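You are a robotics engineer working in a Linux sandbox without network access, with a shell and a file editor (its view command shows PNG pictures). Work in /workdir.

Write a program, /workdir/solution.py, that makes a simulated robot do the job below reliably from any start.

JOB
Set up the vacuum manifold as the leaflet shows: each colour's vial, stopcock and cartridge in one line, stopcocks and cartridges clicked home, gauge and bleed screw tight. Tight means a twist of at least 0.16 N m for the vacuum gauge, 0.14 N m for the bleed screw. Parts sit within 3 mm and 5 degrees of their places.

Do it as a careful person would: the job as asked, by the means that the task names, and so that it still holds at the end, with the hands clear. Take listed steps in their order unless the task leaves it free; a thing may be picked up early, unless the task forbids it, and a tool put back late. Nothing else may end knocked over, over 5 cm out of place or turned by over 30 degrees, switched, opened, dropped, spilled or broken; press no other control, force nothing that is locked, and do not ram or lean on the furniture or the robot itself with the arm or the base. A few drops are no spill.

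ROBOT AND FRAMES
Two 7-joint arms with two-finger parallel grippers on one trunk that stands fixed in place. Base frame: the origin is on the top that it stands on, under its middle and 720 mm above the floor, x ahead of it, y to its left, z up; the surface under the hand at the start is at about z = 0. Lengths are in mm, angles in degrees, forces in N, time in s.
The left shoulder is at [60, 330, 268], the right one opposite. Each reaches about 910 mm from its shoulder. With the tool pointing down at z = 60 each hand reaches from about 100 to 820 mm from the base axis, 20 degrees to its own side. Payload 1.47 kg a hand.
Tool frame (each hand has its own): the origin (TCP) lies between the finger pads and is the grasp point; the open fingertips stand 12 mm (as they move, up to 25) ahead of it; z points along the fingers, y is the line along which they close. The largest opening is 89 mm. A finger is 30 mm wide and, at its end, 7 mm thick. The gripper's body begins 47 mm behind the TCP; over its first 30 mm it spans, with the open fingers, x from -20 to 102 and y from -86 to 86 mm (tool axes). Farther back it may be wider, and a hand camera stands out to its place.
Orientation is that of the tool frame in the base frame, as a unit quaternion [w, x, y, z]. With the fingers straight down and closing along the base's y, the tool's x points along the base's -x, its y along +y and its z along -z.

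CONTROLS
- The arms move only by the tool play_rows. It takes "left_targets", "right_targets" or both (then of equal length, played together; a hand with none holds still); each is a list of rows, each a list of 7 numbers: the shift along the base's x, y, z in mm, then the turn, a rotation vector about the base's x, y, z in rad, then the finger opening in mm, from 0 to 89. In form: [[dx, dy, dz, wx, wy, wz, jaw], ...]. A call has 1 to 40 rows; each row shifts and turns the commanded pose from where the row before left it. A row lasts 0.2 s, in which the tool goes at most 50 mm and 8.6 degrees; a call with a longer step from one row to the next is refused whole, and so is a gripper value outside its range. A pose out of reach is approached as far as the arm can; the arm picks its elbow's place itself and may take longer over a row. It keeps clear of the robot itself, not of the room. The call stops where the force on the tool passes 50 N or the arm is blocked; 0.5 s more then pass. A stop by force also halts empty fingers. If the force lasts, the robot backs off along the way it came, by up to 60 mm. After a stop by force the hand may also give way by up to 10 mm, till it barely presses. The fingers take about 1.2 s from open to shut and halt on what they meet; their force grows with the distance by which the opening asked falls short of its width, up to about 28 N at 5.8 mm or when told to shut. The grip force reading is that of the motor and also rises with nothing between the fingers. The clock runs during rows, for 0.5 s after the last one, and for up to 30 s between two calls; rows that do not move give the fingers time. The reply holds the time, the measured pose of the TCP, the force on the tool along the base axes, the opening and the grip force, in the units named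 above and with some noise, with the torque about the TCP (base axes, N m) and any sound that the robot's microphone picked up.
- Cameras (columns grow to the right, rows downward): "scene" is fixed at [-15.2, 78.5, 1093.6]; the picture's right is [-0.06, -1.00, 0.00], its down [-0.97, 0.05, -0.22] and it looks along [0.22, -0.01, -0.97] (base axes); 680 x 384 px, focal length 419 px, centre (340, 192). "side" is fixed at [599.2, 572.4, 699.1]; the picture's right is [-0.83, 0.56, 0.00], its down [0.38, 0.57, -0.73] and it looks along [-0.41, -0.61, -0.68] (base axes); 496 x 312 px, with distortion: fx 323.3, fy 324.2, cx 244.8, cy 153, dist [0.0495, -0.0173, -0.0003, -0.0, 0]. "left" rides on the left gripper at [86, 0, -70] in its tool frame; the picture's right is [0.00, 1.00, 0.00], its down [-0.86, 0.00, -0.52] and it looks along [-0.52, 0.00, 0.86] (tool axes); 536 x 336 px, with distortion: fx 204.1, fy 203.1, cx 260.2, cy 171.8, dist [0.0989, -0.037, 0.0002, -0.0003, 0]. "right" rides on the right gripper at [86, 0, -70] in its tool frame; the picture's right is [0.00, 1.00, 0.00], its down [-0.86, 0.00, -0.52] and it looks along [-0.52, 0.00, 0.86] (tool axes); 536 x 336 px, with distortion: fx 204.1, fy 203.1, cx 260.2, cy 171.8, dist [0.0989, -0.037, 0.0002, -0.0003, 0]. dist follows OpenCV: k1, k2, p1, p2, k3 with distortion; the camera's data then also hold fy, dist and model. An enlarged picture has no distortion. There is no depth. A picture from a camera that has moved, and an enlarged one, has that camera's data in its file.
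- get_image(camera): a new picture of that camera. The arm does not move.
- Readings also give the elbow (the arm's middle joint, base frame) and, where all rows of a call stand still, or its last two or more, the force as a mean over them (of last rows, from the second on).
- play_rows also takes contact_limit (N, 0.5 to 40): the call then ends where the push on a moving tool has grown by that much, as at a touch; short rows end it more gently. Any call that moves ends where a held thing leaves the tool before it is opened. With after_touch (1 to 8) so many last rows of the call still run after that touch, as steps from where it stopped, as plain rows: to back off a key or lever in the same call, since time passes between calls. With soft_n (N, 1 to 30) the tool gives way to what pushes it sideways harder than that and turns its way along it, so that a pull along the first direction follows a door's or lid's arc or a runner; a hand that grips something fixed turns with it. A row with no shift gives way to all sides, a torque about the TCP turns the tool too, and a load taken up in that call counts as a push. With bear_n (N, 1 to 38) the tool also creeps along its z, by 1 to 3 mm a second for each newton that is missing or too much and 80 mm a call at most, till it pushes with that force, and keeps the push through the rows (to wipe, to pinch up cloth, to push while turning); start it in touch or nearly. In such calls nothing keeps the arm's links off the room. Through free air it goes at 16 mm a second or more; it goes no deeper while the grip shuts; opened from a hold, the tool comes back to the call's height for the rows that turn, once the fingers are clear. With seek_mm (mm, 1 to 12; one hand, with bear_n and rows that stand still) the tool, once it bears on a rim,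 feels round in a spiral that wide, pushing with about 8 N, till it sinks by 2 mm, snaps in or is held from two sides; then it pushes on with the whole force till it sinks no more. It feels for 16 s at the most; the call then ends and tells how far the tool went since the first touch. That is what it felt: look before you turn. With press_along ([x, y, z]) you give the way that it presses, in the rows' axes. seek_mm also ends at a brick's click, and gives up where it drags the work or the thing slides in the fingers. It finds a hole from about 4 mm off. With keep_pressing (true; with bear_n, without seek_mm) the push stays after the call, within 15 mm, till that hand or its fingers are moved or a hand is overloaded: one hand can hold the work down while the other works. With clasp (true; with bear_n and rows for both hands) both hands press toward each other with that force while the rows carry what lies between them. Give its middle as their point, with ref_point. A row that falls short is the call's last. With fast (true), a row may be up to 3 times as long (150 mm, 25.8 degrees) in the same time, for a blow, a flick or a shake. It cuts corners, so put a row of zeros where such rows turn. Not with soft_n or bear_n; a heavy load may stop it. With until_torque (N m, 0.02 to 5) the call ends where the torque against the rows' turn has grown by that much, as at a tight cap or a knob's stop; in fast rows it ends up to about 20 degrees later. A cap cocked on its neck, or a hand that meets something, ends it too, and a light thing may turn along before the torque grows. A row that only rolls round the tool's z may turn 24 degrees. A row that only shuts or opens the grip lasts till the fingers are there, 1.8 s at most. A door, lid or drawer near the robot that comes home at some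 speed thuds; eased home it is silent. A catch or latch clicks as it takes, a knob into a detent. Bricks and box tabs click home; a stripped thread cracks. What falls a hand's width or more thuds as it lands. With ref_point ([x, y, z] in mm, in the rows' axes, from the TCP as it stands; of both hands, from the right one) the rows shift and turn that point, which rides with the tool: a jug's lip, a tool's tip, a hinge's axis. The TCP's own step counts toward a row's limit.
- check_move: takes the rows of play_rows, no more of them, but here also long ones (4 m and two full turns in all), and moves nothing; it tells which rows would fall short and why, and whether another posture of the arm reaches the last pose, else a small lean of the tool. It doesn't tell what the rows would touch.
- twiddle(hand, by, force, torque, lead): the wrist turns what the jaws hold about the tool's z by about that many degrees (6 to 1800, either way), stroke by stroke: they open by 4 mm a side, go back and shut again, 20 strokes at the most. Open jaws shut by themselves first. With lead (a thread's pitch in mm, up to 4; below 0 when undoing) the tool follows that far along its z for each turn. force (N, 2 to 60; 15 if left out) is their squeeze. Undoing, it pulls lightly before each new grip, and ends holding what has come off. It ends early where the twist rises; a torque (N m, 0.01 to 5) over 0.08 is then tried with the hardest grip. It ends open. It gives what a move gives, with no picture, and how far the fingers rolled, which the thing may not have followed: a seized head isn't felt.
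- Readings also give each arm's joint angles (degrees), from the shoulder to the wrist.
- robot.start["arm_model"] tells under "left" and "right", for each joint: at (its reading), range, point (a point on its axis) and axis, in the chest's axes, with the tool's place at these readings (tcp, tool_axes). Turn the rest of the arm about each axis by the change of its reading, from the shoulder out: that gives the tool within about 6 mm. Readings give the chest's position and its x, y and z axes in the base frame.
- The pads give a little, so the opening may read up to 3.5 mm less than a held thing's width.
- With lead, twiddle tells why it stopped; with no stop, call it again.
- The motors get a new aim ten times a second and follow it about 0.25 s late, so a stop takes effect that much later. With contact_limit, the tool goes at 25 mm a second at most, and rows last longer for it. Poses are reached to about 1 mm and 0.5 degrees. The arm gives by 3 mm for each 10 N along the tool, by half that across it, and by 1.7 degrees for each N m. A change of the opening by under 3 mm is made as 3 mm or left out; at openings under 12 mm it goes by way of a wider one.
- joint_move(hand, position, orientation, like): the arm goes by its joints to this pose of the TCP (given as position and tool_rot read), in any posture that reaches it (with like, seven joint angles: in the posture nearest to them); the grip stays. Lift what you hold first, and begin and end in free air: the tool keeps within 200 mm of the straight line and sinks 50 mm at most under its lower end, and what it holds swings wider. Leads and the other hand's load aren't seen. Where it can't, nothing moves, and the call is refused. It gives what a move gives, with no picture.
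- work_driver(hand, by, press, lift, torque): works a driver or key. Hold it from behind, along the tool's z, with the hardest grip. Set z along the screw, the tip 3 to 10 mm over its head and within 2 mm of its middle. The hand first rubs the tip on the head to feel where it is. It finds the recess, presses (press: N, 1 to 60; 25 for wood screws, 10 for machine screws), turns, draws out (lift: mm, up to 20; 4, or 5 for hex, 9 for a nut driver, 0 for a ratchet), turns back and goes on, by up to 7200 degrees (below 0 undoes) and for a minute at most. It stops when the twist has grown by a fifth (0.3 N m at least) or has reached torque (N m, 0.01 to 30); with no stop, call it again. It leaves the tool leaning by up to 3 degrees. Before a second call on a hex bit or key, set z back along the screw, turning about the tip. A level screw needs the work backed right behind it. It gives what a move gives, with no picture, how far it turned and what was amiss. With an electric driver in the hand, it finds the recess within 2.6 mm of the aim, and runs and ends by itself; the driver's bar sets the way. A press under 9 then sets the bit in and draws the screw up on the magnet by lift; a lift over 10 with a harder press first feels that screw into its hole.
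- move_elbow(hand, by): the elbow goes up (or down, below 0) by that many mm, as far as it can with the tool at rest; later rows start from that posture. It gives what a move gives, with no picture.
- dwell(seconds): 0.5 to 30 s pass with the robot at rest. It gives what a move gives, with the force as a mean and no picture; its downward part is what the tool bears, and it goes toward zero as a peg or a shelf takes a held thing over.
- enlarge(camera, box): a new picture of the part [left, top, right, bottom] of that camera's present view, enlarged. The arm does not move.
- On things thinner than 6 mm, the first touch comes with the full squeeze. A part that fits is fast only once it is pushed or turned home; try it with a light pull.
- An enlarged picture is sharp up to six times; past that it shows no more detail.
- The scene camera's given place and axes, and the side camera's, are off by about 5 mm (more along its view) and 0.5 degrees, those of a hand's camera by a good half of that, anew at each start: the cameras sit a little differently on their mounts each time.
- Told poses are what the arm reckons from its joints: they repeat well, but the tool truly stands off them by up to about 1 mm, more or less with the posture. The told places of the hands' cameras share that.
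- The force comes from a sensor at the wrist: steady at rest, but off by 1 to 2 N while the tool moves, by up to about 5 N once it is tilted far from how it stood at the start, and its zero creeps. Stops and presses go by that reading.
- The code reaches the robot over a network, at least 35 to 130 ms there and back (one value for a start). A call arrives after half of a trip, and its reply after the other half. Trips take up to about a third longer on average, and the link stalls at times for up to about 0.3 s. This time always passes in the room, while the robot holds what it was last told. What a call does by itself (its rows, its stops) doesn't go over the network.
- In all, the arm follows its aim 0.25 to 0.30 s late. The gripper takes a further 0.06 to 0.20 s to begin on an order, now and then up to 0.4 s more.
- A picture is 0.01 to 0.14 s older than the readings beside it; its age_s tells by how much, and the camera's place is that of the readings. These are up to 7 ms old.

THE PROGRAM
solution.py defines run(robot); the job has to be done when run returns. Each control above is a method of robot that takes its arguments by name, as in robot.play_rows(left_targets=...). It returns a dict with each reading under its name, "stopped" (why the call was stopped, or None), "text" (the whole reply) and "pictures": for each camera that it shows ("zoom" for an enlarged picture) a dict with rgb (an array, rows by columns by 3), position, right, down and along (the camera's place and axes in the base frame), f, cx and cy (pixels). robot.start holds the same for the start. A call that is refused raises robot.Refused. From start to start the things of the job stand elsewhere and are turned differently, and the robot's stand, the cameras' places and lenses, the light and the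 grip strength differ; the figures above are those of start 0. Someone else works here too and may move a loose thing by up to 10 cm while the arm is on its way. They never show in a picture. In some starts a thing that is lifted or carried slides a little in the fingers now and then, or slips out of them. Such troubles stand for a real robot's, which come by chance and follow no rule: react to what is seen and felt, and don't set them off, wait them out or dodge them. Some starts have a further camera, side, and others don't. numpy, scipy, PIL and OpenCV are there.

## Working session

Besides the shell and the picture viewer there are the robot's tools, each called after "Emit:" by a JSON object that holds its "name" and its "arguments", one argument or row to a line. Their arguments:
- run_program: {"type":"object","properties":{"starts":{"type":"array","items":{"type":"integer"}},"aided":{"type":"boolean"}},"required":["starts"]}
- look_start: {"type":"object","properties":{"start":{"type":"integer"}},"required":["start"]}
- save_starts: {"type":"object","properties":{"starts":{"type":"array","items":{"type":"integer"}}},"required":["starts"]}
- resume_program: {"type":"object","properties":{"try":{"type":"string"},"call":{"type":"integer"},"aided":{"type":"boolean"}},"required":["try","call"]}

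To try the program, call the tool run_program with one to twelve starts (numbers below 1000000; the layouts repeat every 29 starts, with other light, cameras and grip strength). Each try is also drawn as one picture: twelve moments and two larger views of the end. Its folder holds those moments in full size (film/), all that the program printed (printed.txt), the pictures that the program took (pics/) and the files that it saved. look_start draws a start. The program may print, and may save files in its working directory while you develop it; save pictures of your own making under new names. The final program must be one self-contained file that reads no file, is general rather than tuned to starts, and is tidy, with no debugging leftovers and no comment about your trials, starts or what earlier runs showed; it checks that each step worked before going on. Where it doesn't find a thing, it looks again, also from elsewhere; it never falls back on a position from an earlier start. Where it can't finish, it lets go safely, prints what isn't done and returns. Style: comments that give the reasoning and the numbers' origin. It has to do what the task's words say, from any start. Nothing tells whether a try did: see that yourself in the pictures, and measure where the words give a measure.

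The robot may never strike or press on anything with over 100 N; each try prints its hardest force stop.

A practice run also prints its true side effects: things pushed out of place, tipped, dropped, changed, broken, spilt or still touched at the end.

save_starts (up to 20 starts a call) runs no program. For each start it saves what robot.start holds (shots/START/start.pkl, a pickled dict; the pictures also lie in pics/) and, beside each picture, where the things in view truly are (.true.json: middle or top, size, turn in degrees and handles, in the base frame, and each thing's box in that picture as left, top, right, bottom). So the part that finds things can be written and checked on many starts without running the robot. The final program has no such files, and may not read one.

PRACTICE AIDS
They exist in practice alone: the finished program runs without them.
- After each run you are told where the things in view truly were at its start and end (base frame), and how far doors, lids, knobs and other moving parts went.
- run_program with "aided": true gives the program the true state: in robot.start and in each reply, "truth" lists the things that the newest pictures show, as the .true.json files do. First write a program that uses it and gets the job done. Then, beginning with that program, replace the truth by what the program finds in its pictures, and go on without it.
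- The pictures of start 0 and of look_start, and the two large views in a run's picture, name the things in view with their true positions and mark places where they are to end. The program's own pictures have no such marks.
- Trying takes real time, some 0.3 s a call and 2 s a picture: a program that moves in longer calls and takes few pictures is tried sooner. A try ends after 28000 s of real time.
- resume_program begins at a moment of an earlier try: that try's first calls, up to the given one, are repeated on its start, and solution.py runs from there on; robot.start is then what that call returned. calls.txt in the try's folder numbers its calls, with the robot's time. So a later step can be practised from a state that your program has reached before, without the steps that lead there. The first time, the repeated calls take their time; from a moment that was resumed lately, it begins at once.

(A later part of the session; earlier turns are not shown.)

```bash
cd /workdir && cat dev/src/04_robot.py
```

```text
# ---------------------------------------------------------------------------------------------
# The robot: hands, arms and cameras
# ---------------------------------------------------------------------------------------------

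CAMERA_PLACE = np.array([86.3, 0, -70.3])       # in the tool's frame
HAND_SHAPES = {}


def finger_reach(opening):
    """How far the fingertips stand ahead of the TCP; each finger swings on a 55 mm link."""
    return np.sqrt(55 ** 2 - (max(opening - 18, 0) / 2) ** 2) - 29.5


def hand_shape(opening):
    """The hand at this opening in the tool's frame, and points on its surface."""
    opening = round(opening)
    if opening not in HAND_SHAPES:
        pad, tip, knuckle = opening / 2, finger_reach(opening), 56 + 0.34 * opening
        fingers = [Solid((-width, width), sorted((side * inner, side * outer)), (tip - far, tip - near))
                   for side in (-1, 1) for width, inner, outer, near, far in (
                       (15, pad, pad + 7, 0, 16), (16, pad, pad + 13, 16, 34),
                       (16, pad, pad + 18, 34, 70), (8, pad + 18, pad + 31, 42, 58),
                       (8, pad + 18, knuckle, 58, 95))]
        body = [Solid((-23, 23), (-53, 53), (-80, -47)), Solid((-33, 33), (-54, 54), (-150, -80)),
                Solid((-53, -33), (-20, 20), (-140, -78)),                  # the cable's socket
                Solid((70, 112), (-24, 24), (-104, -50), clear=True),       # the camera
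                Solid((33, 70), (-10, 10), (-135, -95), clear=True)]        # and its bracket
        points = np.concatenate([s.surface(7.6) for s in fingers] + [s.surface(16) for s in body])
        HAND_SHAPES[opening] = Shape(*fingers, *body), points
    return HAND_SHAPES[opening]


class Room:
    """What is known to stand on the bench."""

    def __init__(self):
        # The trunk is a foot, a plate and a mast that leans back by 16 degrees.
        self.things = [
            Thing("trunk", Shape(cylinder(46, (0, 90)), Solid((-115, 73), (-33, 33), (84, 110))), frame()),
            Thing("mast", Shape(Solid((-18, 18), (-28, 28), (0, 950))), frame((0, 0, 105), turn(Y, -16)))]

    def distance(self, points, skip=(), within=40):
        """Each point's distance from the nearest thing, cut off at within."""
        nearest = np.full(points.shape[:-1], float(within))
        for thing in self.things:
            if thing.pose is not None and thing not in skip:
                near = norm(points - thing.middle) < thing.shape.radius + within
                if near.any():
                    nearest[near] = np.minimum(nearest[near], thing.distance(points[near]))
        return nearest


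class Camera:
    def __init__(self, arm, lens):
        self.arm, self.lens = arm, lens
        self.size = np.array(lens["rgb"].shape[1::-1])
        self.correction = np.eye(4)     # from its told place to its true one
        self.gains = None

    def balance(self, rgb):
        """Gains that take the colour cast out; the first view is mostly of the blue-grey bench."""
        if self.gains is None:
            bench = np.median(rgb, (0, 1))
            self.gains = np.float32(bench.mean() / bench * (0.94, 1, 1.04))
        return self.gains

    def enlarge(self, middle, zoom):
        size = self.size / zoom
        corner = np.clip(middle - size / 2, 0, self.size - size)
        box = [int(v) for v in (*corner, *(corner + size))]
        reply = self.arm.robot.enlarge(camera=self.arm.name, box=box)
        keep_truth(reply)  # DEV
        return reply["pictures"]["zoom"]

    def panorama(self):
        """All that lies above the fingers in the picture, at about 1 mm a pixel from 500 mm."""
        return View([self.enlarge(self.size * (u, v), 2.5)
                     for v in (0.2, 0.53) for u in (0.2, 0.5, 0.8)], self)

    def look(self, point, span):
        """A view that is span mm high where the point is."""
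        lens, tool = self.lens, self.arm.pose
        mount = frame(CAMERA_PLACE, turn(Y, -31.2) @ turn(Z, 90))
        p = place(inverse(tool @ mount), point)
        flat = p[:2] / max(p[2], 1)
        spread = min(flat @ flat, 2)
        k1, k2 = lens["dist"][:2] if "dist" in lens else (0, 0)
        middle = lens["f"] * flat * (1 + k1 * spread + k2 * spread ** 2) + (lens["cx"], lens["cy"])
        zoom = np.clip(self.size[1] * p[2] / (lens["f"] * span), 1.05, 6)
        return View([self.enlarge(middle, zoom)], self)


def spin(radians, axis):
    return Rotation.from_rotvec(np.multiply.outer(radians, axis)).as_matrix()


class Arm:
    # The links as arm_model gives them, each in the frame of the joint before it, mm.
    UPPER, FORE, HAND = np.array([[52.5, 0, 293], [-77.5, 0, 342.5], [-76, 0, 246.8]])
    FLIP = np.diag([-1.0, -1, 1])
    # Balls that cover the arm: four from the shoulder to the elbow, four down the forearm, the
    # wrist, and two behind the hand.
    RADII = np.array([72, 62, 62, 72, 55, 50, 48, 48, 56, 46, 44])
    ENDS, END_RADII = np.array([(0, 0, -95), CAMERA_PLACE]), (55, 35)      # the gripper's body and the camera
    HIGH = 100          # joint moves keep the hand this high, over anything small and unnoticed

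    def __init__(self, robot, name, room, readings):
        self.robot, self.name, self.room, self.readings = robot, name, room, readings
        model = robot.start["arm_model"][name]
        self.shoulder = np.array(robot.start["chest position"]) + model["point"][0]
        self.side = np.sign(self.shoulder[1])
        self.limits = np.radians(model["range"])
        # Folded farther than this, the shoulder, the elbow or the wrist would meet the arm itself.
        self.limits[1, 0], self.limits[3, 1], self.limits[5, 1] = np.radians([-88, 174, 142])
        # The left arm counts its four rolling joints the other way round.
        self.signs = np.array([-self.side, 1] * 3 + [-self.side])
        self.base = Thing("base", Shape(cylinder(65, (0, 16)), cylinder(62, (16, 330)),
                                        Solid((-95, 0), (-30, 30), (0, 75))),
                          frame(self.shoulder * (1, 1, 0)))
        room.things.append(self.base)
        self.camera = Camera(self, robot.start["pictures"][name])
        self.opening = min(self.gap, 89)
        self.other = None
        self.load = self.grip = None        # the part in the hand, and its pose in the tool's frame

    # -- readings

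    def read(self, key):
        return np.array(self.readings[f"{self.name}_{key}"], float)

    @property
    def pose(self):
        return frame(self.read("position"), Rotation.from_quat(np.roll(self.read("tool_rot"), -1)).as_matrix())

    @property
    def joints(self):
        return np.radians(self.read("joint angles")) * self.signs

    @property
    def gap(self):
        return float(self.read("finger_gap"))

    def call(self, control, **arguments):
        try:
            reply = getattr(self.robot, control)(**arguments)
        except self.robot.Refused as refusal:
            raise NoWay(f"{control} was refused: {refusal}") from None
        self.readings.update(reply)
        trace(self, control, arguments, reply)  # DEV
        return reply

    # -- kinematics

    def forward(self, q):
        """The tool's pose and the balls' middles, for one posture or many."""
        upper = spin(q[..., 0], Z) @ spin(q[..., 1], Y) @ spin(q[..., 2], Z)
        fore = upper @ spin(q[..., 3], Y)
        hand = fore @ spin(q[..., 4], Z) @ spin(q[..., 5], Y)
        elbow = self.shoulder + upper @ self.UPPER
        wrist = elbow + fore @ self.FORE
        tool = np.tile(np.eye(4), q.shape[:-1] + (1, 1))
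        tool[..., :3, :3], tool[..., :3, 3] = hand @ spin(q[..., 6], Z) @ self.FLIP, wrist + hand @ self.HAND
        balls = ([self.shoulder + upper[..., 2] * k for k in (0, 100, 200)] + [elbow]
                 + [wrist - fore[..., 2] * k for k in (300, 225, 150, 75, 0)]
                 + [tool[..., :3, 3] - hand[..., 2] * k for k in (250, 185)])
        return tool, np.stack(balls, -2)

    def solutions(self, tool):
        """All postures for a pose: with the last joint given, the other six follow in closed form."""
        q7 = np.radians(np.arange(-168, 169, 2.0))
        hand = tool[:3, :3] @ self.FLIP @ spin(-q7, Z)
        span, pivot = tool[:3, 3] - hand @ self.HAND - self.shoulder, hand[:, :, 1]
        a, b = norm(self.UPPER), norm(self.FORE)
        found = []
        with np.errstate(invalid="ignore", divide="ignore"):
            # The elbow's angle follows from the wrist's distance. The forearm then has to lie
            # square to the sixth joint's axis, which leaves two ways.
            q4 = (np.arccos(np.clip((norm(span) ** 2 - a * a - b * b) / (2 * a * b), -1, 1))
                  + np.arctan2(*self.UPPER[::2]) - np.arctan2(*self.FORE[::2]))
            inner = spin(-q4, Y) @ self.UPPER + self.FORE
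            flat = span - (span * pivot).sum(1)[:, None] * pivot
            cosine = np.where(norm(span) < a + b - 8, inner[:, 2] / norm(flat), np.nan)[:, None]
            for way, over in itertools.product((1, -1), repeat=2):
                z = cosine * unit(flat) + way * np.sqrt(1 - cosine ** 2) * np.cross(pivot, unit(flat))
                x = (span - inner[:, 2:] * z) / inner[:, :1]
                fore = np.stack([x, np.cross(z, x), z], -1)
                u, w = fore @ spin(-q4, Y), fore.transpose(0, 2, 1) @ hand
                found.append(np.stack([
                    np.arctan2(over * u[:, 1, 2], over * u[:, 0, 2]), over * np.arccos(u[:, 2, 2]),
                    np.arctan2(over * u[:, 2, 1], -over * u[:, 2, 0]), q4,
                    np.arctan2(-w[:, 0, 1], w[:, 1, 1]), np.arctan2(-w[:, 2, 0], w[:, 2, 2]), q7], 1))
        q = np.concatenate(found)
        return q[(self.slack(q) > np.radians(5)).all(1)]

    def slack(self, q):
        return np.minimum(q - self.limits[:, 0], self.limits[:, 1] - q)

    def link_clearance(self, q, beside=None):
        """For each posture, how far the links stay from the room, from the arm's own upper part
        and from the other arm, if that one's posture is given."""
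        tool, balls = self.forward(q)
        room = self.room.distance(balls, (self.base, self.load), 100) - self.RADII
        column = self.base.distance(balls[:, 6:]) - self.RADII[6:]
        ends = tool[:, None, :3, 3] + self.ENDS @ tool[:, :3, :3].transpose(0, 2, 1)
        lower, radii = np.concatenate([balls[:, 7:], ends], 1), np.r_[self.RADII[7:], self.END_RADII]
        own = norm(lower[:, :, None] - balls[:, None, :3]) - radii[:, None] - self.RADII[:3]
        # The controller refuses to bring the hand within 70 mm of the other arm's column.
        gaps = [room.min(1), column.min(1), own.min((1, 2)), (balls[..., 2] - self.RADII).min(1) - 20,
                (self.other.base.distance(lower) - radii).min(1) - 70]
        if beside is not None:
            tool, others = self.other.forward(beside)
            others, radii = np.r_[others, place(tool, self.ENDS)], np.r_[self.RADII, self.END_RADII]
            gaps.append((norm(balls[:, :, None] - others) - self.RADII[:, None] - radii).min((1, 2)) - 15)
        return np.min(gaps, 0)

    def posture(self, tool, like=None, beside=None):
        """The best clear posture for a pose, or None. Like another, or else the least contorted."""
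        q = self.solutions(tool)
        if len(q):
            if like is None:
                cost = self.strain(q) + 0.15 * np.abs(q - self.joints).max(1)
            else:
                cost = norm(q - like)
            q = q[np.argsort(cost)][:150]
            q = q[self.link_clearance(q, beside) > 0]
        return q[0] if len(q) else None

    def strain(self, q):
        """Low with the elbow up, the forearm unrolled and every joint well within its range."""
        tight = np.maximum(0.45 - self.slack(q), 0)
        return 0.6 * q[..., 2] ** 2 + 0.3 * q[..., 4] ** 2 + 4 * (tight ** 2).sum(-1)

    def postures(self, tools, beside=None):
        """Postures along a short way through these poses, each near the one before; or None."""
        chain = [self.posture(tools[0], None, beside)]
        for tool in tools[1:]:
            if chain[-1] is not None:
                q = self.posture(tool, chain[-1], beside)
                chain.append(q if q is not None and np.abs(q - chain[-1]).max() < 0.9 else None)
        return None if chain[-1] is None else chain

    def outline(self):
        """Points on the hand and on what it holds, in the tool's frame."""
        points = hand_shape(self.gap)[1]
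        return np.r_[points, place(self.grip, self.load.shape.surface(12))] if self.load else points

    def bodies(self):
        """The hand and what it holds, where they are now."""
        hand = Thing("hand", hand_shape(self.gap)[0], self.pose)
        return [hand, Thing("load", self.load.shape, hand.pose @ self.grip)] if self.load else [hand]

    def clearance_from(self, points):
        """How far these points stay from this arm as it stands, with its hand and load."""
        gaps = [(norm(points[:, None] - self.forward(self.joints)[1]) - self.RADII).min()]
        if norm(points - self.read("position")).min() < 220:
            gaps += [body.distance(points).min() for body in self.bodies()]
        return min(gaps)

    # -- moves by the joints

    def sweep(self, q, outline):
        """For each posture in turn: the clearance of the whole arm, and the hand's lowest point."""
        links = self.link_clearance(q, self.other.joints) + 15
        berth = 10 if self.other.load else 60       # an empty hand can make way
        for tool, gap in zip(self.forward(q)[0], links):
            points = place(tool, outline)
            yield min(gap, self.room.distance(points, within=25).min(),
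                      self.other.clearance_from(points[::3]) - berth), points[:, 2].min()

    def route(self, goal):
        """Postures that lead to the goal on straight lines in joint space, or None."""
        start, outline = self.joints, self.outline()
        gaps, lows = zip(*self.sweep(np.array([start, goal]), outline))
        if gaps[1] < 3:
            return None

        def clear(a, b):
            count = int(norm(np.diff(self.forward(np.linspace(a, b, 6))[0][:, :3, 3], axis=0)).sum() / 18
                        + np.abs(b - a).max() / 0.15) + 3
            q = np.linspace(a, b, count)
            q = q[np.argsort(np.abs(np.arange(count) - count / 2) % 4, kind="stable")]
            # An end that lies close to something lowers the demands, but only in its own vicinity.
            away = np.stack([norm(q - start), norm(q - goal)], 1)
            need_gap = np.minimum((np.array(gaps) - 1 + 20 * away).min(1), 14)
            need_low = np.minimum((np.array(lows) - 3 + 60 * away).min(1), self.HIGH)
            return all(gap >= g and low >= h for (gap, low), g, h in
                       zip(self.sweep(q, outline), need_gap, need_low))

        if clear(start, goal):
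            return [goal]

        def vias(q):
            """The posture itself, the same raised and drawn toward the middle, and chance ones."""
            tool = self.forward(q)[0]
            outward = (tool[:3, 3] - self.shoulder) * (1, 1, 0)
            found = [q]
            for rise, draw in itertools.product((60, 140, 260), (0, 0.6)):
                step = rise * Z + draw * (unit(outward) * 380 - outward)
                found.append(self.posture(shifted(tool, step), q))
            found += list(q + np.random.default_rng(0).normal(0, 0.35, (14, 7)))
            return [v for v in found if v is not None and self.slack(v).min() > 0.05]

        firsts = [v for k, v in enumerate(vias(start)) if k == 0 or clear(start, v)]
        lasts = [v for k, v in enumerate(vias(goal)) if k == 0 or clear(v, goal)]
        pairs = sorted(itertools.product(firsts, lasts),
                       key=lambda p: norm(np.diff([start, *p, goal], axis=0)).sum())
        for first, last in pairs[1:60]:
            if clear(first, last):
                return [q for q, was in ((first, start), (last, goal)) if q is not was] + [goal]
        return None

    def travel(self, goal):
        """Go to a posture. The other arm makes way where it is in the way and holds nothing."""
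        try:
            self.take_route(goal)
        except NoWay:
            if self.other.load or not self.other.park():
                raise
            self.take_route(goal)

    def take_route(self, goal):
        route = self.route(goal)
        if route is None:
            raise NoWay(f"the {self.name} arm has no clear way")
        for q in route:
            self.swing(q)

    def swing(self, goal):
        """One joint move; in halves where it would stray more than joint_move allows."""
        start = self.joints
        way = self.forward(np.linspace(start, goal, 9))[0]
        tips = way[:, :3, 3]
        if (norm(tips - np.linspace(tips[0], tips[-1], 9)).max() > 150
                or tips[:, 2].min() < tips[[0, -1], 2].min() - 35):
            self.swing((start + goal) / 2)
            self.swing(goal)
        elif np.abs(goal - start).max() > 0.005:
            try:
                reply = self.call("joint_move", hand=self.name, position=tips[-1].tolist(),
                                  orientation=np.roll(Rotation.from_matrix(way[-1, :3, :3]).as_quat(), 1).tolist(),
                                  like=(np.degrees(goal) * self.signs).tolist())
            except NoWay:
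                # Joint moves keep farther from the other arm than rows do: go the same way by rows.
                if not self.reaches(*way[1:]):
                    raise
                return self.glide(*way[1:], step=45)
            if reply["stopped"] or norm(self.pose[:3, 3] - tips[-1]) > 10:
                raise Setback(f"the {self.name} arm was stopped on its way: {reply['stopped']}")

    def park(self):
        """Swing out to the arm's own side, high over the bench and out of all views; says whether it moved."""
        spot = self.shoulder * (1, 1, 0) + (170, self.side * 380, 400)
        if norm(self.pose[:3, 3] - spot) < 20:
            return False
        options = [self.posture(frame(spot, pointing_down(yaw))) for yaw in range(0, 360, 45)]
        options = sorted((q for q in options if q is not None), key=lambda q: np.abs(q - self.joints).max() + self.strain(q))
        for q in options[:3]:
            try:
                self.take_route(q)
                return True
            except NoWay:
                continue
        return False

    # -- moves along lines

    def rows(self, *goals, step=25, swivel=7):
        """Rows that lead through these poses, none longer than step or turning more than swivel."""
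        rows = []
        for start, goal in zip((self.pose,) + goals, goals):
            shift = goal[:3, 3] - start[:3, 3]
            twist = Rotation.from_matrix(goal[:3, :3] @ start[:3, :3].T).as_rotvec()
            count = int(max(norm(shift) / step, np.degrees(norm(twist)) / swivel)) + 1
            rows += [[*(shift / count).tolist(), *(twist / count).tolist(), float(self.opening)]] * count
        return rows

    def play(self, rows, **options):
        return self.call("play_rows", **{f"{self.name}_targets": rows}, **options)

    def reaches(self, *goals):
        """Whether the controller can take the tool through these poses on straight lines."""
        rows = self.rows(*goals, step=200, swivel=60)
        return "short" not in self.call("check_move", **{f"{self.name}_targets": rows})["text"]

    def glide(self, *goals, step=25):
        rows = self.rows(*goals, step=step)
        for k in range(0, len(rows), 40):
            reply = self.play(rows[k:k + 40])
            if reply["stopped"]:
                raise Setback(f"the {self.name} hand was stopped: {reply['stopped']}")

    def approach(self, plan):
        """Come down a plan's way as far as its last pose but one, with the other arm well clear."""
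        points = np.r_[self.forward(plan.posture)[1], place(plan.way[0], self.outline()[::5])]
        if not self.other.load and self.other.clearance_from(points) < 120:
            self.other.park()
        self.travel(plan.posture)
        if not self.reaches(*plan.way[1::-1]):
            raise NoWay(f"the {self.name} arm can't reach all the way")
        self.glide(plan.way[1])

    def withdraw(self):
        """Leave a tight place, upward or back along the tool, whichever leaves more room."""
        outline, way = self.outline(), [self.pose]

        def gap(tool):
            return self.room.distance(place(tool, outline)).min()

        while len(way) < 14 and (gap(way[-1]) < 14 or place(way[-1], outline)[:, 2].min() < 50):
            steps = [shifted(way[-1], 14 * unit(Z - k * way[0][:3, 2])) for k in (0, 1, 1000)]
            gaps = [min(gap(step), 8) - 0.3 * k for k, step in enumerate(steps)]
            way.append(steps[np.argmax(gaps)])
        if way[1:]:
            self.glide(*way[1:])

    def feel(self, goal, limit=4):
        """Go gently till something is touched; gives how far from the goal the tool stopped.

        A stop takes 0.25 s to act, so the last 10 mm, where a touch is likely, are taken slowly.
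        """
        step = goal[:3, 3] - self.pose[:3, 3]
        last = unit(step) * min(norm(step), 10)
        rows = self.rows(shifted(goal, -last), step=max(4, norm(step) / 30))
        self.play(rows + [[*(last / 6).tolist(), 0, 0, 0, float(self.opening)]] * 6, contact_limit=limit)
        return norm(goal[:3, 3] - self.pose[:3, 3])

    def nudge(self, step):
        self.play([[*np.asarray(step, float).tolist(), 0, 0, 0, float(self.opening)]])

    def press(self, force, unloaded, **options):
        """Creep straight down till the hand bears this force; gives what the replies said."""
        text = ""
        for _ in range(4):
            reply = self.play([[0, 0, 0, 0, 0, 0, float(self.opening)]] * 10,
                              bear_n=force, press_along=[0, 0, -1], **options)
            text += reply["text"]
            if (self.read("ft_force") - unloaded)[2] > 0.7 * force or reply["stopped"]:
                break
        return text

    def ease(self, unloaded):
        """Take a push off again, or the hand would spring forward on letting go."""
        for _ in range(3):
            force = self.read("ft_force") - unloaded
            if force[2] < 2.5:
                break
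            self.nudge((force - Z) * (0.1, 0.1, 0.25))      # a little under the arm's give, in mm per N

    def set_fingers(self, opening):
        self.opening = min(opening, 89)
        self.play([[0, 0, 0, 0, 0, 0, float(self.opening)]])
```

```bash
cd /workdir && sed -n 1,270p dev/src/05_scout.py
```

```text
# ---------------------------------------------------------------------------------------------
# Finding things
# ---------------------------------------------------------------------------------------------

BENCH = ((-60, 700), (-760, 820))       # the part of the bench that the arms can reach, x and y
SURE = 0.5                              # a fit to the wrong patch seldom meets half its edges
IN_RING = 0.37                          # an empty ring meets under a third of a vial's


def turned_copies(pose, axis, angles, about=(0, 0, 0)):
    """The pose turned by each angle round an axis in the base frame, through a point of its own."""
    pivot = place(pose, about)
    return [frame(pivot) @ frame(axes=turn(axis, a)) @ frame(-pivot) @ pose for a in angles]


class Scout:
    """Keeps the room's things up to date from the hand cameras."""

    def __init__(self, room, arms):
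        self.room, self.arms = room, arms
        self.tank = Thing("tank", TANK)
        self.holders = [Thing("fittings holder", FITTINGS_HOLDER), Thing("vial holder", VIAL_HOLDER)]
        self.leaflets = [Thing("leaflet", LEAFLET) for _ in range(2)]
        self.wall = Thing("wall", Shape(Solid((0, 300), (-1500, 1500), (0, 1500))))
        self.lid = Part("lid")
        self.parts = ([Part(kind, c) for kind in ("vial", "stopcock", "cartridge") for c in COLOURS]
                      + [Part("gauge"), Part("bleed")])
        self.home = set()       # the parts that have been set in
        room.things += [self.wall, self.tank, self.lid, *self.holders, *self.leaflets, *self.parts]

    def loose(self):
        return [p for p in self.parts if p not in self.home and all(p is not a.load for a in self.arms)]

    def seat(self, part, spin):
        """The part's pose when it is home."""
        return self.tank.pose @ frame(part.line + part.seat * Z, turn(Z, spin))

    def screens(self):
        """What is known well enough to count on its hiding what lies behind it."""
        return [t for t in dict.fromkeys((self.tank, self.lid, *self.holders, *self.home)) if t.pose is not None]

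    # -- in pictures

    def find_line(self, thing, views):
        """The tank or the lid, from any two of its coloured places at the right distance."""
        floors = [0] if thing is self.tank else [LID_HEIGHT] if thing in self.home else [0, LID_HEIGHT + 3]
        found = []
        for view, floor in itertools.product(views, floors):
            heights = dict.fromkeys(COLOURS, RING_HEIGHT if thing is self.tank else floor + PORT_HEIGHT - 4)
            for part in self.home if thing is self.tank or floor else ():       # these stand on its places
                if part.colour:
                    heights[part.colour] = max(heights[part.colour], part.seat + part.spot)
            spots = [(LINE[c], view.at_height(ray, heights[c]) * (1, 1, 0)) for c in COLOURS for ray in view.patches(c)]
            poses = []
            for (a, p), (b, q) in itertools.combinations(spots, 2):
                if a[0] < b[0] and abs(norm(q - p) / (b[0] - a[0]) - 1) < 0.15:
                    axes = axes_along(Z, q - p)
                    poses.append(frame(((p + q) - axes @ (a + b)) / 2 + floor * Z, axes))
            found += [fit([view], thing.shape, pose, LEVEL, screens=self.home) for pose in poses[:40]]
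        score, pose = max(found, key=lambda f: f[0], default=(0, None))
        note('find_line', thing.name, score, pose)  # DEV
        return pose if score > 0.4 else None

    def find_furniture(self, views):
        """The leaflets by their bright lower edges, the fittings holder by its outline."""
        holder, feet, plates = self.holders[0], [], []
        foot = Solid((-1, 1), (-210, 210), (0, 0))
        for view in views:
            for pose in view.outlines(foot, "white", ((380, 800), (-1150, 750)), 4, range(-12, 13, 2), 6,
                                      lambda normal: normal[0] < 0):
                face = pose @ frame(axes=turn(Z, -90) @ turn(X, LEAFLET_SLOPE))
                along = [shifted(face, face[:3, 0] * k) for k in range(-120, 121, 15)]
                feet.append(fit([view], LEAFLET, along, LEVEL, reaches=(10, 8, 5, 3))[1])
            for pose in view.outlines(holder.shape.solids[0], "dark", BENCH, 4, range(0, 180, 5), 4):
                plates += turned_copies(pose, Z, (0, 90, 180, 270))
        feet = [fit(views, LEAFLET, pose, LEVEL, reaches=(8, 5, 3)) for pose in feet]
        for leaflet in self.leaflets:
            score, pose = max(feet, key=lambda f: f[0], default=(0, None))
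            if score > 0.08:
                leaflet.pose = pose
                feet = [f for f in feet if abs(f[1][1, 3] - pose[1, 3]) > 400]
            note('leaflet', score, pose)  # DEV
        # The leaflets are tents, 193 mm deep, that stand against the wall.
        self.wall.pose = frame(X * (min([t.pose[0, 3] for t in self.leaflets if t.pose is not None] + [510]) + 180))
        if plates:
            score, pose = fit(views, holder.shape, plates, LEVEL, reaches=(8, 8, 5, 3, 2))
            holder.pose = pose if score > 0.25 else holder.pose
            note('holder', score, pose)  # DEV

    def floors(self, view, ray):
        """The heights that a part seen along this ray may rest on; none if the ray ends out of
        reach, on a leaflet, on the wall or on the robot."""
        way = np.linspace(view.eye, view.at_height(ray, 12), 100)
        if min(norm((way[-1] - arm.shoulder)[:2]) for arm in self.arms) > 760:
            return []
        for thing in self.leaflets + self.room.things[:5]:
            if thing.pose is not None and thing.distance(way).min() < -4:
                return []
        tops = [(self.holders[0], 16), (self.holders[1], 25), (self.tank, RING_HEIGHT), (self.lid, 14)]
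        heights = [(t, t.pose[2, 3] + top) for t, top in tops if t.pose is not None]
        return [0] + [h for t, h in heights if t.distance(view.at_height(ray, h - 2)) < 0]

    def resting(self, part, spot_at, floors):
        """For each way to rest, the poses to try; spot_at gives the spot's place for its height."""
        for (axes, height), floor in itertools.product(part.rests, floors):
            if floor + height >= 0:
                spot = floor + height + axes[2, 2] * part.spot
                if abs(axes[2, 2]) < 0.9 or part.kind == "stopcock":
                    yield [frame(spot_at(spot) - part.spot * a[:, 2], a)
                           for a in (turn(Z, yaw) @ axes for yaw in range(0, 360, 30))]
                else:       # seen from above, a patch's middle tells its height only roughly
                    yield [frame([*spot_at(spot + k)[:2], floor + height], axes) for k in (-9, -3, 3, 9)]

    def rays(self, part, view):
        """Rays to whatever might be this part."""
        if part.colour:
            return view.patches(part.colour)
        corners = [view.at_height(view.ray(c), 0)[:2] for c in itertools.product(*zip((0, 0), view.size))]
        area = np.clip(np.array([np.min(corners, 0), np.max(corners, 0)]).T, *np.array(BENCH).T[..., None])
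        if np.diff(area).min() < 50:
            return []
        top = part.shape.solids[-1]
        rounds = view.outlines(top, "any", area, 1.25, count=int(np.prod(np.diff(area)) / 5e4) + 4)
        rays = [unit(place(pose, top.middle) - view.eye) for pose in rounds]
        if part.kind == "gauge":    # on its side it shows its brass stem, 20 mm from the drum's middle
            rays += [unit(view.at_height(ray, 20) + turn(Z, yaw) @ X * 20 - view.eye)
                     for ray in view.patches("yellow") for yaw in range(0, 360, 30)
                     if feature(view.sample(view.pixel(view.at_height(ray, 20) + turn(Z, yaw) @ X * 17)[None, None]),
                                "dark") > feature(np.median(view.rgb[::8, ::8], (0, 1)), "dark") + 3]
        return rays

    def sightings(self, part, views):
        """Where the part may rest, best first: a merit, the pose, and the line of sight to it."""
        found = []
        for k, view in enumerate(views):
            for ray in self.rays(part, view):
                for poses in self.resting(part, lambda height: view.at_height(ray, height), self.floors(view, ray)):
                    score, pose = fit([view], part.shape, poses, LEVEL, reaches=(6, 5, 3, 1.5))
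                    found.append((score, pose, k))
        rated = []
        for score, pose, k in found:
            # Only the right way to rest puts the part in the same place in another view too.
            support = max([s for s, other, j in found if j != k and norm(other[:3, 3] - pose[:3, 3]) < 7] + [0])
            spot = place(pose, part.spot * Z)
            rated.append((score + 0.5 * support, pose,
                          spot + np.arange(-60, 200, 3.0)[:, None] * unit(views[k].eye - spot)))
        best = []
        for sighting in sorted(rated, key=lambda r: -r[0]):
            if len(best) < 8 and all(norm(place(sighting[1] - b[1], part.shape.middle)) > 20 for b in best):
                best.append(sighting)
        return best

    def find_leads(self, parts, views):
        """Give each part the likeliest resting poses that the views suggest, best first.

        A patch in a picture is one thing only, so parts that look alike are sought together, and
        the part with the clearest lead claims its patch first.
        """
        rivals = {p: self.sightings(p, views) for p in self.loose() if p.colour in [q.colour for q in parts]}
        taken = [t for t in (self.tank, self.lid, *self.home) if t.pose is not None]
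        while rivals:
            ranked = {part: sorted([(merit - 0.5 * any(self.explains(t, part, way) for t in taken), pose)
                                    for merit, pose, way in seen] + [(0, None)] * 2, key=lambda r: -r[0])
                      for part, seen in rivals.items()}
            part = max(ranked, key=lambda p: 2 * ranked[p][0][0] - ranked[p][1][0])
            part.leads = [pose for merit, pose in ranked[part][:3] if merit > 0.3]
            taken += [Thing(part.name, part.shape, pose) for pose in part.leads[:1]]
            note('leads', part.name, [(round(float(m), 2), place(p, part.shape.middle).round().tolist()) for m, p in ranked[part][:3] if p is not None])  # DEV
            del rivals[part]

    @staticmethod
    def explains(thing, part, way):
        """Whether this line of sight meets the thing where it might be mistaken for the part."""
        if norm(way - thing.middle).min() > thing.shape.radius + 5:
            return False
        local = place(inverse(thing.pose), way)
        return any(s.distance(local).min() < 3 for s in thing.shape.solids
                   if not part.colour or s.look == part.colour)

    def spots(self, part, views):
        """Where the part's spot may be: where both views' rays meet, or where either sees it rest."""
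        if not part.colour:
            return [place(s[1], part.spot * Z) for view in views for s in self.sightings(part, [view])[:2]]
        (a, b), found = views, []
        for u, v in itertools.product(a.patches(part.colour), b.patches(part.colour)):
            (s, t), *_ = np.linalg.lstsq(np.c_[u, -v], b.eye - a.eye, rcond=None)
            spot = (a.eye + s * u + b.eye + t * v) / 2
            if norm(a.eye + s * u - spot) < 4 and -5 < spot[2] < 200:
                found.append(spot)
        return found

    def fit_at(self, part, spot, views):
        """The score and the pose of the part with its spot about here, however it lies."""
        slants = [turn(Z, yaw) @ turn(X, slope) for slope in range(0, 181, 30)
                  for yaw in range(0, 360, 30 if slope % 180 else 360)]
        rolls = range(0, 360, 60 if part.kind == "stopcock" else 360)
        poses = [frame(spot - axes[:, 2] * part.spot, axes @ turn(Z, roll)) for axes in slants for roll in rolls]
        screens = self.screens()
        score, pose = fit(views, part.shape, poses, screens=screens)
        if place(pose, part.skin)[:, 2].min() < -4:     # nothing lies in the bench
            score = 0
        else:
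            spot = place(pose, part.spot * Z)
        # A plain rest, where it agrees, is the more exact: the bench's height is known.
        floors = self.floors(views[0], unit(spot - views[0].eye)) or [0]
        poses = sum(self.resting(part, lambda height: np.r_[spot[:2], height], floors), [])
        rest_score, rest = fit(views, part.shape, poses, LEVEL, screens=screens)
        note('  fit_at', part.name, score, pose, rest_score, rest)  # DEV
        agrees = angle(rest[:3, 2], pose[:3, 2]) < 12 and norm(place(rest, part.spot * Z) - spot) < 3.5
        if agrees or rest_score > score - 0.06:
            return max(score, rest_score), rest
        if part.kind == "stopcock":
            # A lever that is out of sight would suit any picture, but it can't be in the bench.
            rolled = [p for p in turned_copies(pose, pose[:3, 2], range(0, 360, 15))
                      if place(p, (11, 0, 16))[2] > 1]
            pose = fit(views, part.shape, rolled or [pose], screens=screens, reaches=(2, 2, 1.2))[1]
        return score, pose

    def fit_in_ring(self, vial, views):
        """The score and the pose of a vial in its ring, about which it can lean by 10 degrees."""
        seat = self.seat(vial, 0)
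        poses = [seat] + [turned_copies(seat, turn(Z, yaw) @ X, [7], vial.shape.middle)[0] for yaw in range(0, 360, 60)]
        score, pose = fit(views, vial.shape, poses, (0.7, 0.7, 0.5, 8, 8, 1), screens=self.screens(), reaches=(3, 3, 2, 1.2))
        note('in_ring', vial.name, score, pose, error(vial, pose))  # DEV
        return score, pose

    def locate(self, part, views):
        """The part's pose from two views; None unless it suits them better than any look-alike."""
        known = [t for t in (self.tank, self.lid, *self.home) if t.pose is not None]
        rivals = [p for p in self.loose() if p is not part and p.colour == part.colour]
        found = []
        for spot in self.spots(part, views):
            score, pose = self.fit_at(part, spot, views)
            ways = [spot + np.arange(-15, 15, 3.0)[:, None] * unit(v.eye - spot) for v in views]
            twice = any(all(self.explains(t, part, way) for way in ways) for t in known)
            found.append((score - 0.2 * twice, score, pose, spot))
        for merit, score, pose, spot in sorted(found, key=lambda f: -f[0]):
            others = [self.fit_at(rival, spot, views)[0] for rival in rivals] if merit > SURE else []
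            note('locate', part.name, merit, pose, 'rivals', np.array(others), error(part, pose))  # DEV
            if merit > SURE and score > max(others, default=0):
                return pose
        if part.kind == "vial":     # its band and its ring make one patch, which misleads the search above
            score, pose = self.fit_in_ring(part, views)
            if score > IN_RING:
                return pose
        return None

    def track(self, thing, views, stray=LEVEL, least=SURE):
        """Correct a pose that is nearly known; says whether the thing is still there."""
        poses = [shifted(thing.pose, step) for step in (0 * X, 5 * X, -5 * X, 5 * Y, -5 * Y)]
        score, pose = fit(views, thing.shape, poses, stray, screens=self.screens())
        note('track', thing.name, score, pose, 'moved', norm(place(pose, thing.shape.middle) - thing.middle), error(thing, pose))  # DEV
        if score > least:
            thing.pose = pose
        return score > least

    def calibrate(self, views):
        """Find how each hand camera truly sits, from the tank's rings seen from all round.

        The unknowns are each camera's shift and turn, the tank's place, and for each view a
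        small shift of its own for the arm's error. Their spreads are those stated for the robot.
        """
        cameras, tank = [arm.camera for arm in self.arms], self.tank
        spreads = np.r_[np.tile(np.r_[3, 3, 4, np.radians([0.35] * 3)], 2), 30, 30, 1, [0.5] * 3 * len(views)]
        total = np.zeros(len(spreads))
        for reach in (12, 10, 8, 5, 3, 2, 1.2, 1.2):
            normal, pull = np.diag(spreads ** -2.0), -total / spreads ** 2
            for k, view in enumerate(views):
                own = slice(15 + 3 * k, 18 + 3 * k)
```

```bash
cd /workdir && sed -n 270,519p dev/src/05_scout.py
```

```text
                own = slice(15 + 3 * k, 18 + 3 * k)
                _, points, across, offset, sure, step, _ = find_edges(
                    view, TANK, shifted(tank.pose, total[own])[None], reach)
                slope, c, axes = np.zeros((len(points), len(spreads))), 6 * cameras.index(view.camera), view.pose[:3, :3]
                slope[:, c:c + 6] = -np.c_[across @ axes, np.cross(points - view.eye, across) @ axes]
                slope[:, 12:15] = np.c_[across[:, :2], np.cross(points - tank.middle, across)[:, 2]]
                slope[:, own] = across
                weight = sure ** 2 / (1 + (offset / (2 * step)) ** 2) ** 2 / (2 * step) ** 2
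                normal += slope.T @ (weight[:, None] * slope)
                pull += slope.T @ (weight * offset)
            move = np.linalg.solve(normal, pull)
            total += move
            for camera, m in zip(cameras, move[:12].reshape(2, 6)):
                camera.correction = camera.correction @ frame(m[:3], Rotation.from_rotvec(m[3:]).as_matrix())
            tank.pose = frame(tank.pose[:3, 3] + (*move[12:14], 0), turn(Z, np.degrees(move[14])) @ tank.pose[:3, :3])
        note('calib', total[:3], np.degrees(total[3:6]), total[6:9], np.degrees(total[9:12]), tank.pose, total[15:])  # DEV

    # -- with the arms

    def go_and_see(self, arm, point, wish=lambda tool, sight: 0, through=(), reach=260, slant=25):
        """Bring the arm's camera to where it sees the point well; says whether it could.

        wish adds a cost for a tool pose and for the line from the point to the camera, which is
        best slant degrees off the upright. The point stays within 32 degrees of the tool's z, where
        the fingers never hide it.
        """
        options, now = [], arm.pose
        for yaw, lean, inward, aside in itertools.product(range(0, 360, 30), (0, 22, -18, -36), (6, 32), (-25, 0, 25)):
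            axes = pointing_down(yaw, lean)
            sight = -axes @ unit([-np.tan(np.radians(inward)), np.tan(np.radians(aside)), 1])
            tool = frame(point + reach * sight - axes @ CAMERA_PLACE, axes)
            cost = wish(tool, sight) + abs(lean) / 50 + abs(angle(sight, Z) - slant) / 40
            if cost < np.inf and angle(sight, Z) < slant + 23:
                effort = norm(tool[:3, 3] - now[:3, 3]) / 500 + angle(axes[:, 0], now[:3, 0]) / 150
                options.append((cost + effort, cost, tool, sight))
        usable, outline = [], arm.outline()
        for _, cost, tool, sight in sorted(options, key=lambda o: o[0]):
            way = point + np.arange(20, reach, 10.0)[:, None] * sight
            sight_gap, points = self.room.distance(way, through).min(), place(tool, outline)
            if sight_gap > 2 and points[:, 2].min() > 110 and self.room.distance(points, (arm.load,)).min() > 18:
                q = arm.posture(tool)
                if q is not None:
                    cost += max(22 - sight_gap, 0) / 6 + arm.strain(q) + 0.4 * np.abs(q - arm.joints).max()
                    usable.append((cost, q, way))
            if len(usable) == 24:
                break
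        for _, q, way in sorted(usable, key=lambda u: u[0])[:4]:
            try:
                if arm.other.clearance_from(way) < 70 and not arm.other.load:
                    arm.other.park()
                arm.travel(q)
                return True
            except NoWay:
                continue
        return False

    def overview(self, arm, y, yaw):
        """A wide view from over the leaflet's height; the camera looks across the bench's middle."""
        toward_camera = pointing_down(yaw)[:, 0]
        for draw in (0, 0.3, 0.6):      # nearer to the easy spot in front of the arm, if need be
            spot = (1 - draw) * (np.array([350, y, 435]) + 80 * toward_camera) + draw * (arm.shoulder + (340, 0, 160))
            q = arm.posture(frame(spot, pointing_down(yaw)))
            if q is not None:
                try:
                    if arm.other.clearance_from(spot[None]) < 250 and not arm.other.load:
                        arm.other.park()
                    arm.travel(q)
                    break
                except NoWay:
                    continue
        return arm.camera.panorama()

    def overviews(self, round_):
        """Two wide views by each free hand. Each round takes them from other places."""
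        middle = 0 if self.tank.pose is None else self.tank.pose[1, 3] - 55
        spread, yaws = ((240, (180, 0)), (400, (150, 30)), (120, (230, 310)))[round_ % 3]
        return [self.overview(arm, middle + arm.side * spread, yaw)
                for yaw in yaws for arm in self.arms if not arm.load]

    def survey(self):
        """Find everything and calibrate the cameras; says whether the tank was found."""
        views = []
        for round_ in range(3):
            views += self.overviews(round_)
            self.tank.pose = self.find_line(self.tank, views)
            if self.tank.pose is not None:
                break
        else:
            return False
        self.find_furniture(views)
        self.lid.pose = self.find_line(self.lid, views)
        close, rings = [], place(self.tank.pose, (0, -6, RING_HEIGHT))
        for arm in self.arms:
            # A camera's offset turns with the hand, so it shows between views of unlike heading.
            headings = [X, -X]
            for _ in range(4):
                def new_heading(tool, sight):
                    steep = abs(sight @ self.tank.pose[:3, 1]) < 0.35      # over the long walls
                    return 2 * (not steep) - min(angle(tool[:3, 0], h) for h in headings) / 15
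                if self.go_and_see(arm, rings, new_heading, (self.tank,), 230):
                    close.append(arm.camera.look(rings, 190))
                    headings.append(arm.pose[:3, 0])
        self.calibrate(views + close)
        self.find_furniture(views)
        self.lid.pose = self.find_line(self.lid, views)
        self.take_stock(views)
        return True

    def take_stock(self, views):
        """Put each loose part where the wide views suggest, and the vials' holder under them."""
        self.find_leads(self.loose(), views)
        for part in self.loose():
            part.pose = part.leads[0] if part.leads else None
        feet = [p.pose[:3, 3] for p in self.loose() if p.kind == "vial" and p.pose is not None and p.pose[2, 2] > 0.9]
        if len(feet) > 1:
            holder, axes = self.holders[1], axes_along(Z, np.linalg.svd(feet - np.mean(feet, 0))[2][0])
            poses = [frame(np.mean(feet, 0) * (1, 1, 0) + k * axes[:, 0], axes) for k in (0, -23, 23)]
            holder.pose = max((fit([v], holder.shape, poses, LEVEL) for v in views), key=lambda f: f[0])[1]
            note('vial holder', holder.pose, poses[0])  # DEV

    def close_views(self, arm, point, through, span=150):
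        """Two views of a point, at least 28 degrees apart so that they tell its height."""
        views = []

        def apart(tool, sight):
            return np.inf if any(angle(sight, v.eye - point) < 28 for v in views) else 0

        for _ in range(2):
            for eye in (arm, arm.other):
                if not eye.load and self.go_and_see(eye, point, apart, through):
                    views.append(eye.camera.look(point, span))
                    break
        return views

    def examine(self, part, arm):
        """Find the part exactly: where it was last, then round there, then on the whole bench."""
        for round_ in range(4):
            guesses = ([part.pose] if part.pose is not None else []) + part.leads
            visited = []
            while guesses and len(visited) < 4:
                part.pose = guesses.pop(0)
                point = part.middle
                if any(norm(point - v) < 25 for v in visited):
                    continue
                visited.append(point)
                views = self.close_views(arm, point, (part,), 260 if part is self.lid else 150)
                if len(views) < 2:
                    continue
                pose = self.find_line(part, views) if part is self.lid else self.locate(part, views)
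                if pose is not None:
                    part.pose, part.leads = pose, []
                    self.check_neighbours(part, views)
                    return
                # It may have been moved by a hand's width or have rolled, so look wider from here.
                wide = views[-1].camera.look(point, 420)
                guesses = self.guesses(part, [wide]) + guesses
            part.pose = None
            if round_ < 3:
                part.leads = self.guesses(part, self.overviews(round_))
        raise Setback(f"the {part.name} can't be found")

    def guesses(self, part, views):
        if part is self.lid:
            return [pose for pose in [self.find_line(part, views)] if pose is not None]
        self.find_leads([part], views)
        return part.leads[:2]

    def check_neighbours(self, part, views):
        """The fingers pass within millimetres of what lies next to the part, so refit that too."""
        for thing in self.loose() + self.holders:
            if thing is part or thing.pose is None or thing.distance(part.middle) > part.shape.radius + 45:
                continue
            if thing in self.holders:
                self.track(thing, views, (3, 3, 0.05, 0.05, 0.05, 1), 0.25)
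            elif all(v.shows(thing.middle) for v in views):
                pose = self.locate(thing, views)
                thing.pose = thing.pose if pose is None else pose


    # -- the manifold, and what a hand holds

    def follow(self, arm, point):
        """Correct the manifold's pose from where the arm is; it is loose, and may have been moved."""
        top = self.lid if self.lid in self.home else self.tank
        before = top.pose
        if not self.track(top, [arm.camera.look(point, 170)], least=0.3):
            for round_ in range(4):
                pose = self.find_line(top, self.overviews(round_ - 1) if round_ else [arm.camera.panorama()])
                if pose is not None:
                    top.pose = pose
                    break
            else:
                raise Setback(f"the {top.name} can't be found")
            before = None
        self.tank.pose = levelled(top.pose, 0)
        for part in self.home:
            part.pose = self.seat(part, part.spins[0])
        if before is None or norm(place(top.pose @ inverse(before), point) - point) > 8:
            raise Setback("the manifold has moved")

    def fit_grip(self, arm, views):
        """Correct the held part's pose in the hand; gives how far its ends were off, or None.

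        Between flat pads it can only slide along them and swivel about the line of closing. One
        view tells little along its own line of sight, so that way it is then left as it is.
        """
        part, tool = arm.load, arm.pose
        pose = tool @ arm.grip
        axes = axes_along(views[0].eye - place(pose, part.shape.middle), tool[:3, 1])
        single = len(views) == 1 and part is not self.lid
        stray = (1, 6, 0.2, 10, 1, 1) if single else (1.5, 6, 6, 10, 3, 3)
        poses = [shifted(p, k * axes[:, 1]) for k in (0, -5, 5)
                 for p in turned_copies(pose, tool[:3, 1], (0, -12, 12, -25, 25), part.stem + part.length * Z)]
        if part.kind == "stopcock" and not single:
            poses += turned_copies(pose, pose[:3, 2], (-40, -25, -12, 12, 25, 40))
        screens = self.screens()
        score, found = fit(views, part.shape, pose, stray, axes, screens, (3, 2, 1.2))
        other_score, other = fit(views, part.shape, poses, stray, axes, screens)
        if other_score > score + 0.08:
            score, found = other_score, other
        if len(part.spins) > 1:     # a round part shows no turn about its axis
            found = frame(found[:3, 3], axes_along(found[:3, 2], pose[:3, 0]))
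        ends = np.array([(0, 0, 0), (0, 0, part.length)])
        note('fit_grip', part.name, len(views), score, 'tip,top moved', place(inverse(tool) @ found, ends) - place(arm.grip, ends), 'grip', inverse(tool) @ found, error(part, found))  # DEV
        if score < 0.33:
            return None
        arm.grip = inverse(tool) @ found
        return norm(place(found, ends) - place(pose, ends)).max()

    def look_at_load(self, eye, arm):
        return eye.camera.look(place(arm.pose @ arm.grip, arm.load.shape.middle), 2 * arm.load.shape.radius + 45)

    def check_grip(self, arm):
        """See how the part sits in the hand. If it has slid, the other camera gives the depth."""
        own = self.look_at_load(arm, arm)
        moved = self.fit_grip(arm, [own])
        if moved is None or (moved > 2.5 and arm.load is not self.lid):
            point = place(arm.pose @ arm.grip, 6 * Z)

            def from_behind(tool, sight):
                """Square to the own camera's sight, and between the fingers."""
                hidden = hand_shape(arm.gap)[0].distance(
                    place(inverse(arm.pose), point + np.arange(5, 200, 5)[:, None] * sight)).min() < 2
                return np.inf if hidden else 3 * (abs(sight @ unit(own.eye - point)) + abs(sight @ arm.pose[:3, 1]))

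            if self.go_and_see(arm.other, point, from_behind, reach=290, slant=50):
                moved = self.fit_grip(arm, [self.look_at_load(eye, arm) for eye in (arm, arm.other)])
                arm.other.park()
        if moved is None:
            raise Setback(f"the {arm.load.name} isn't seen in the hand")
```

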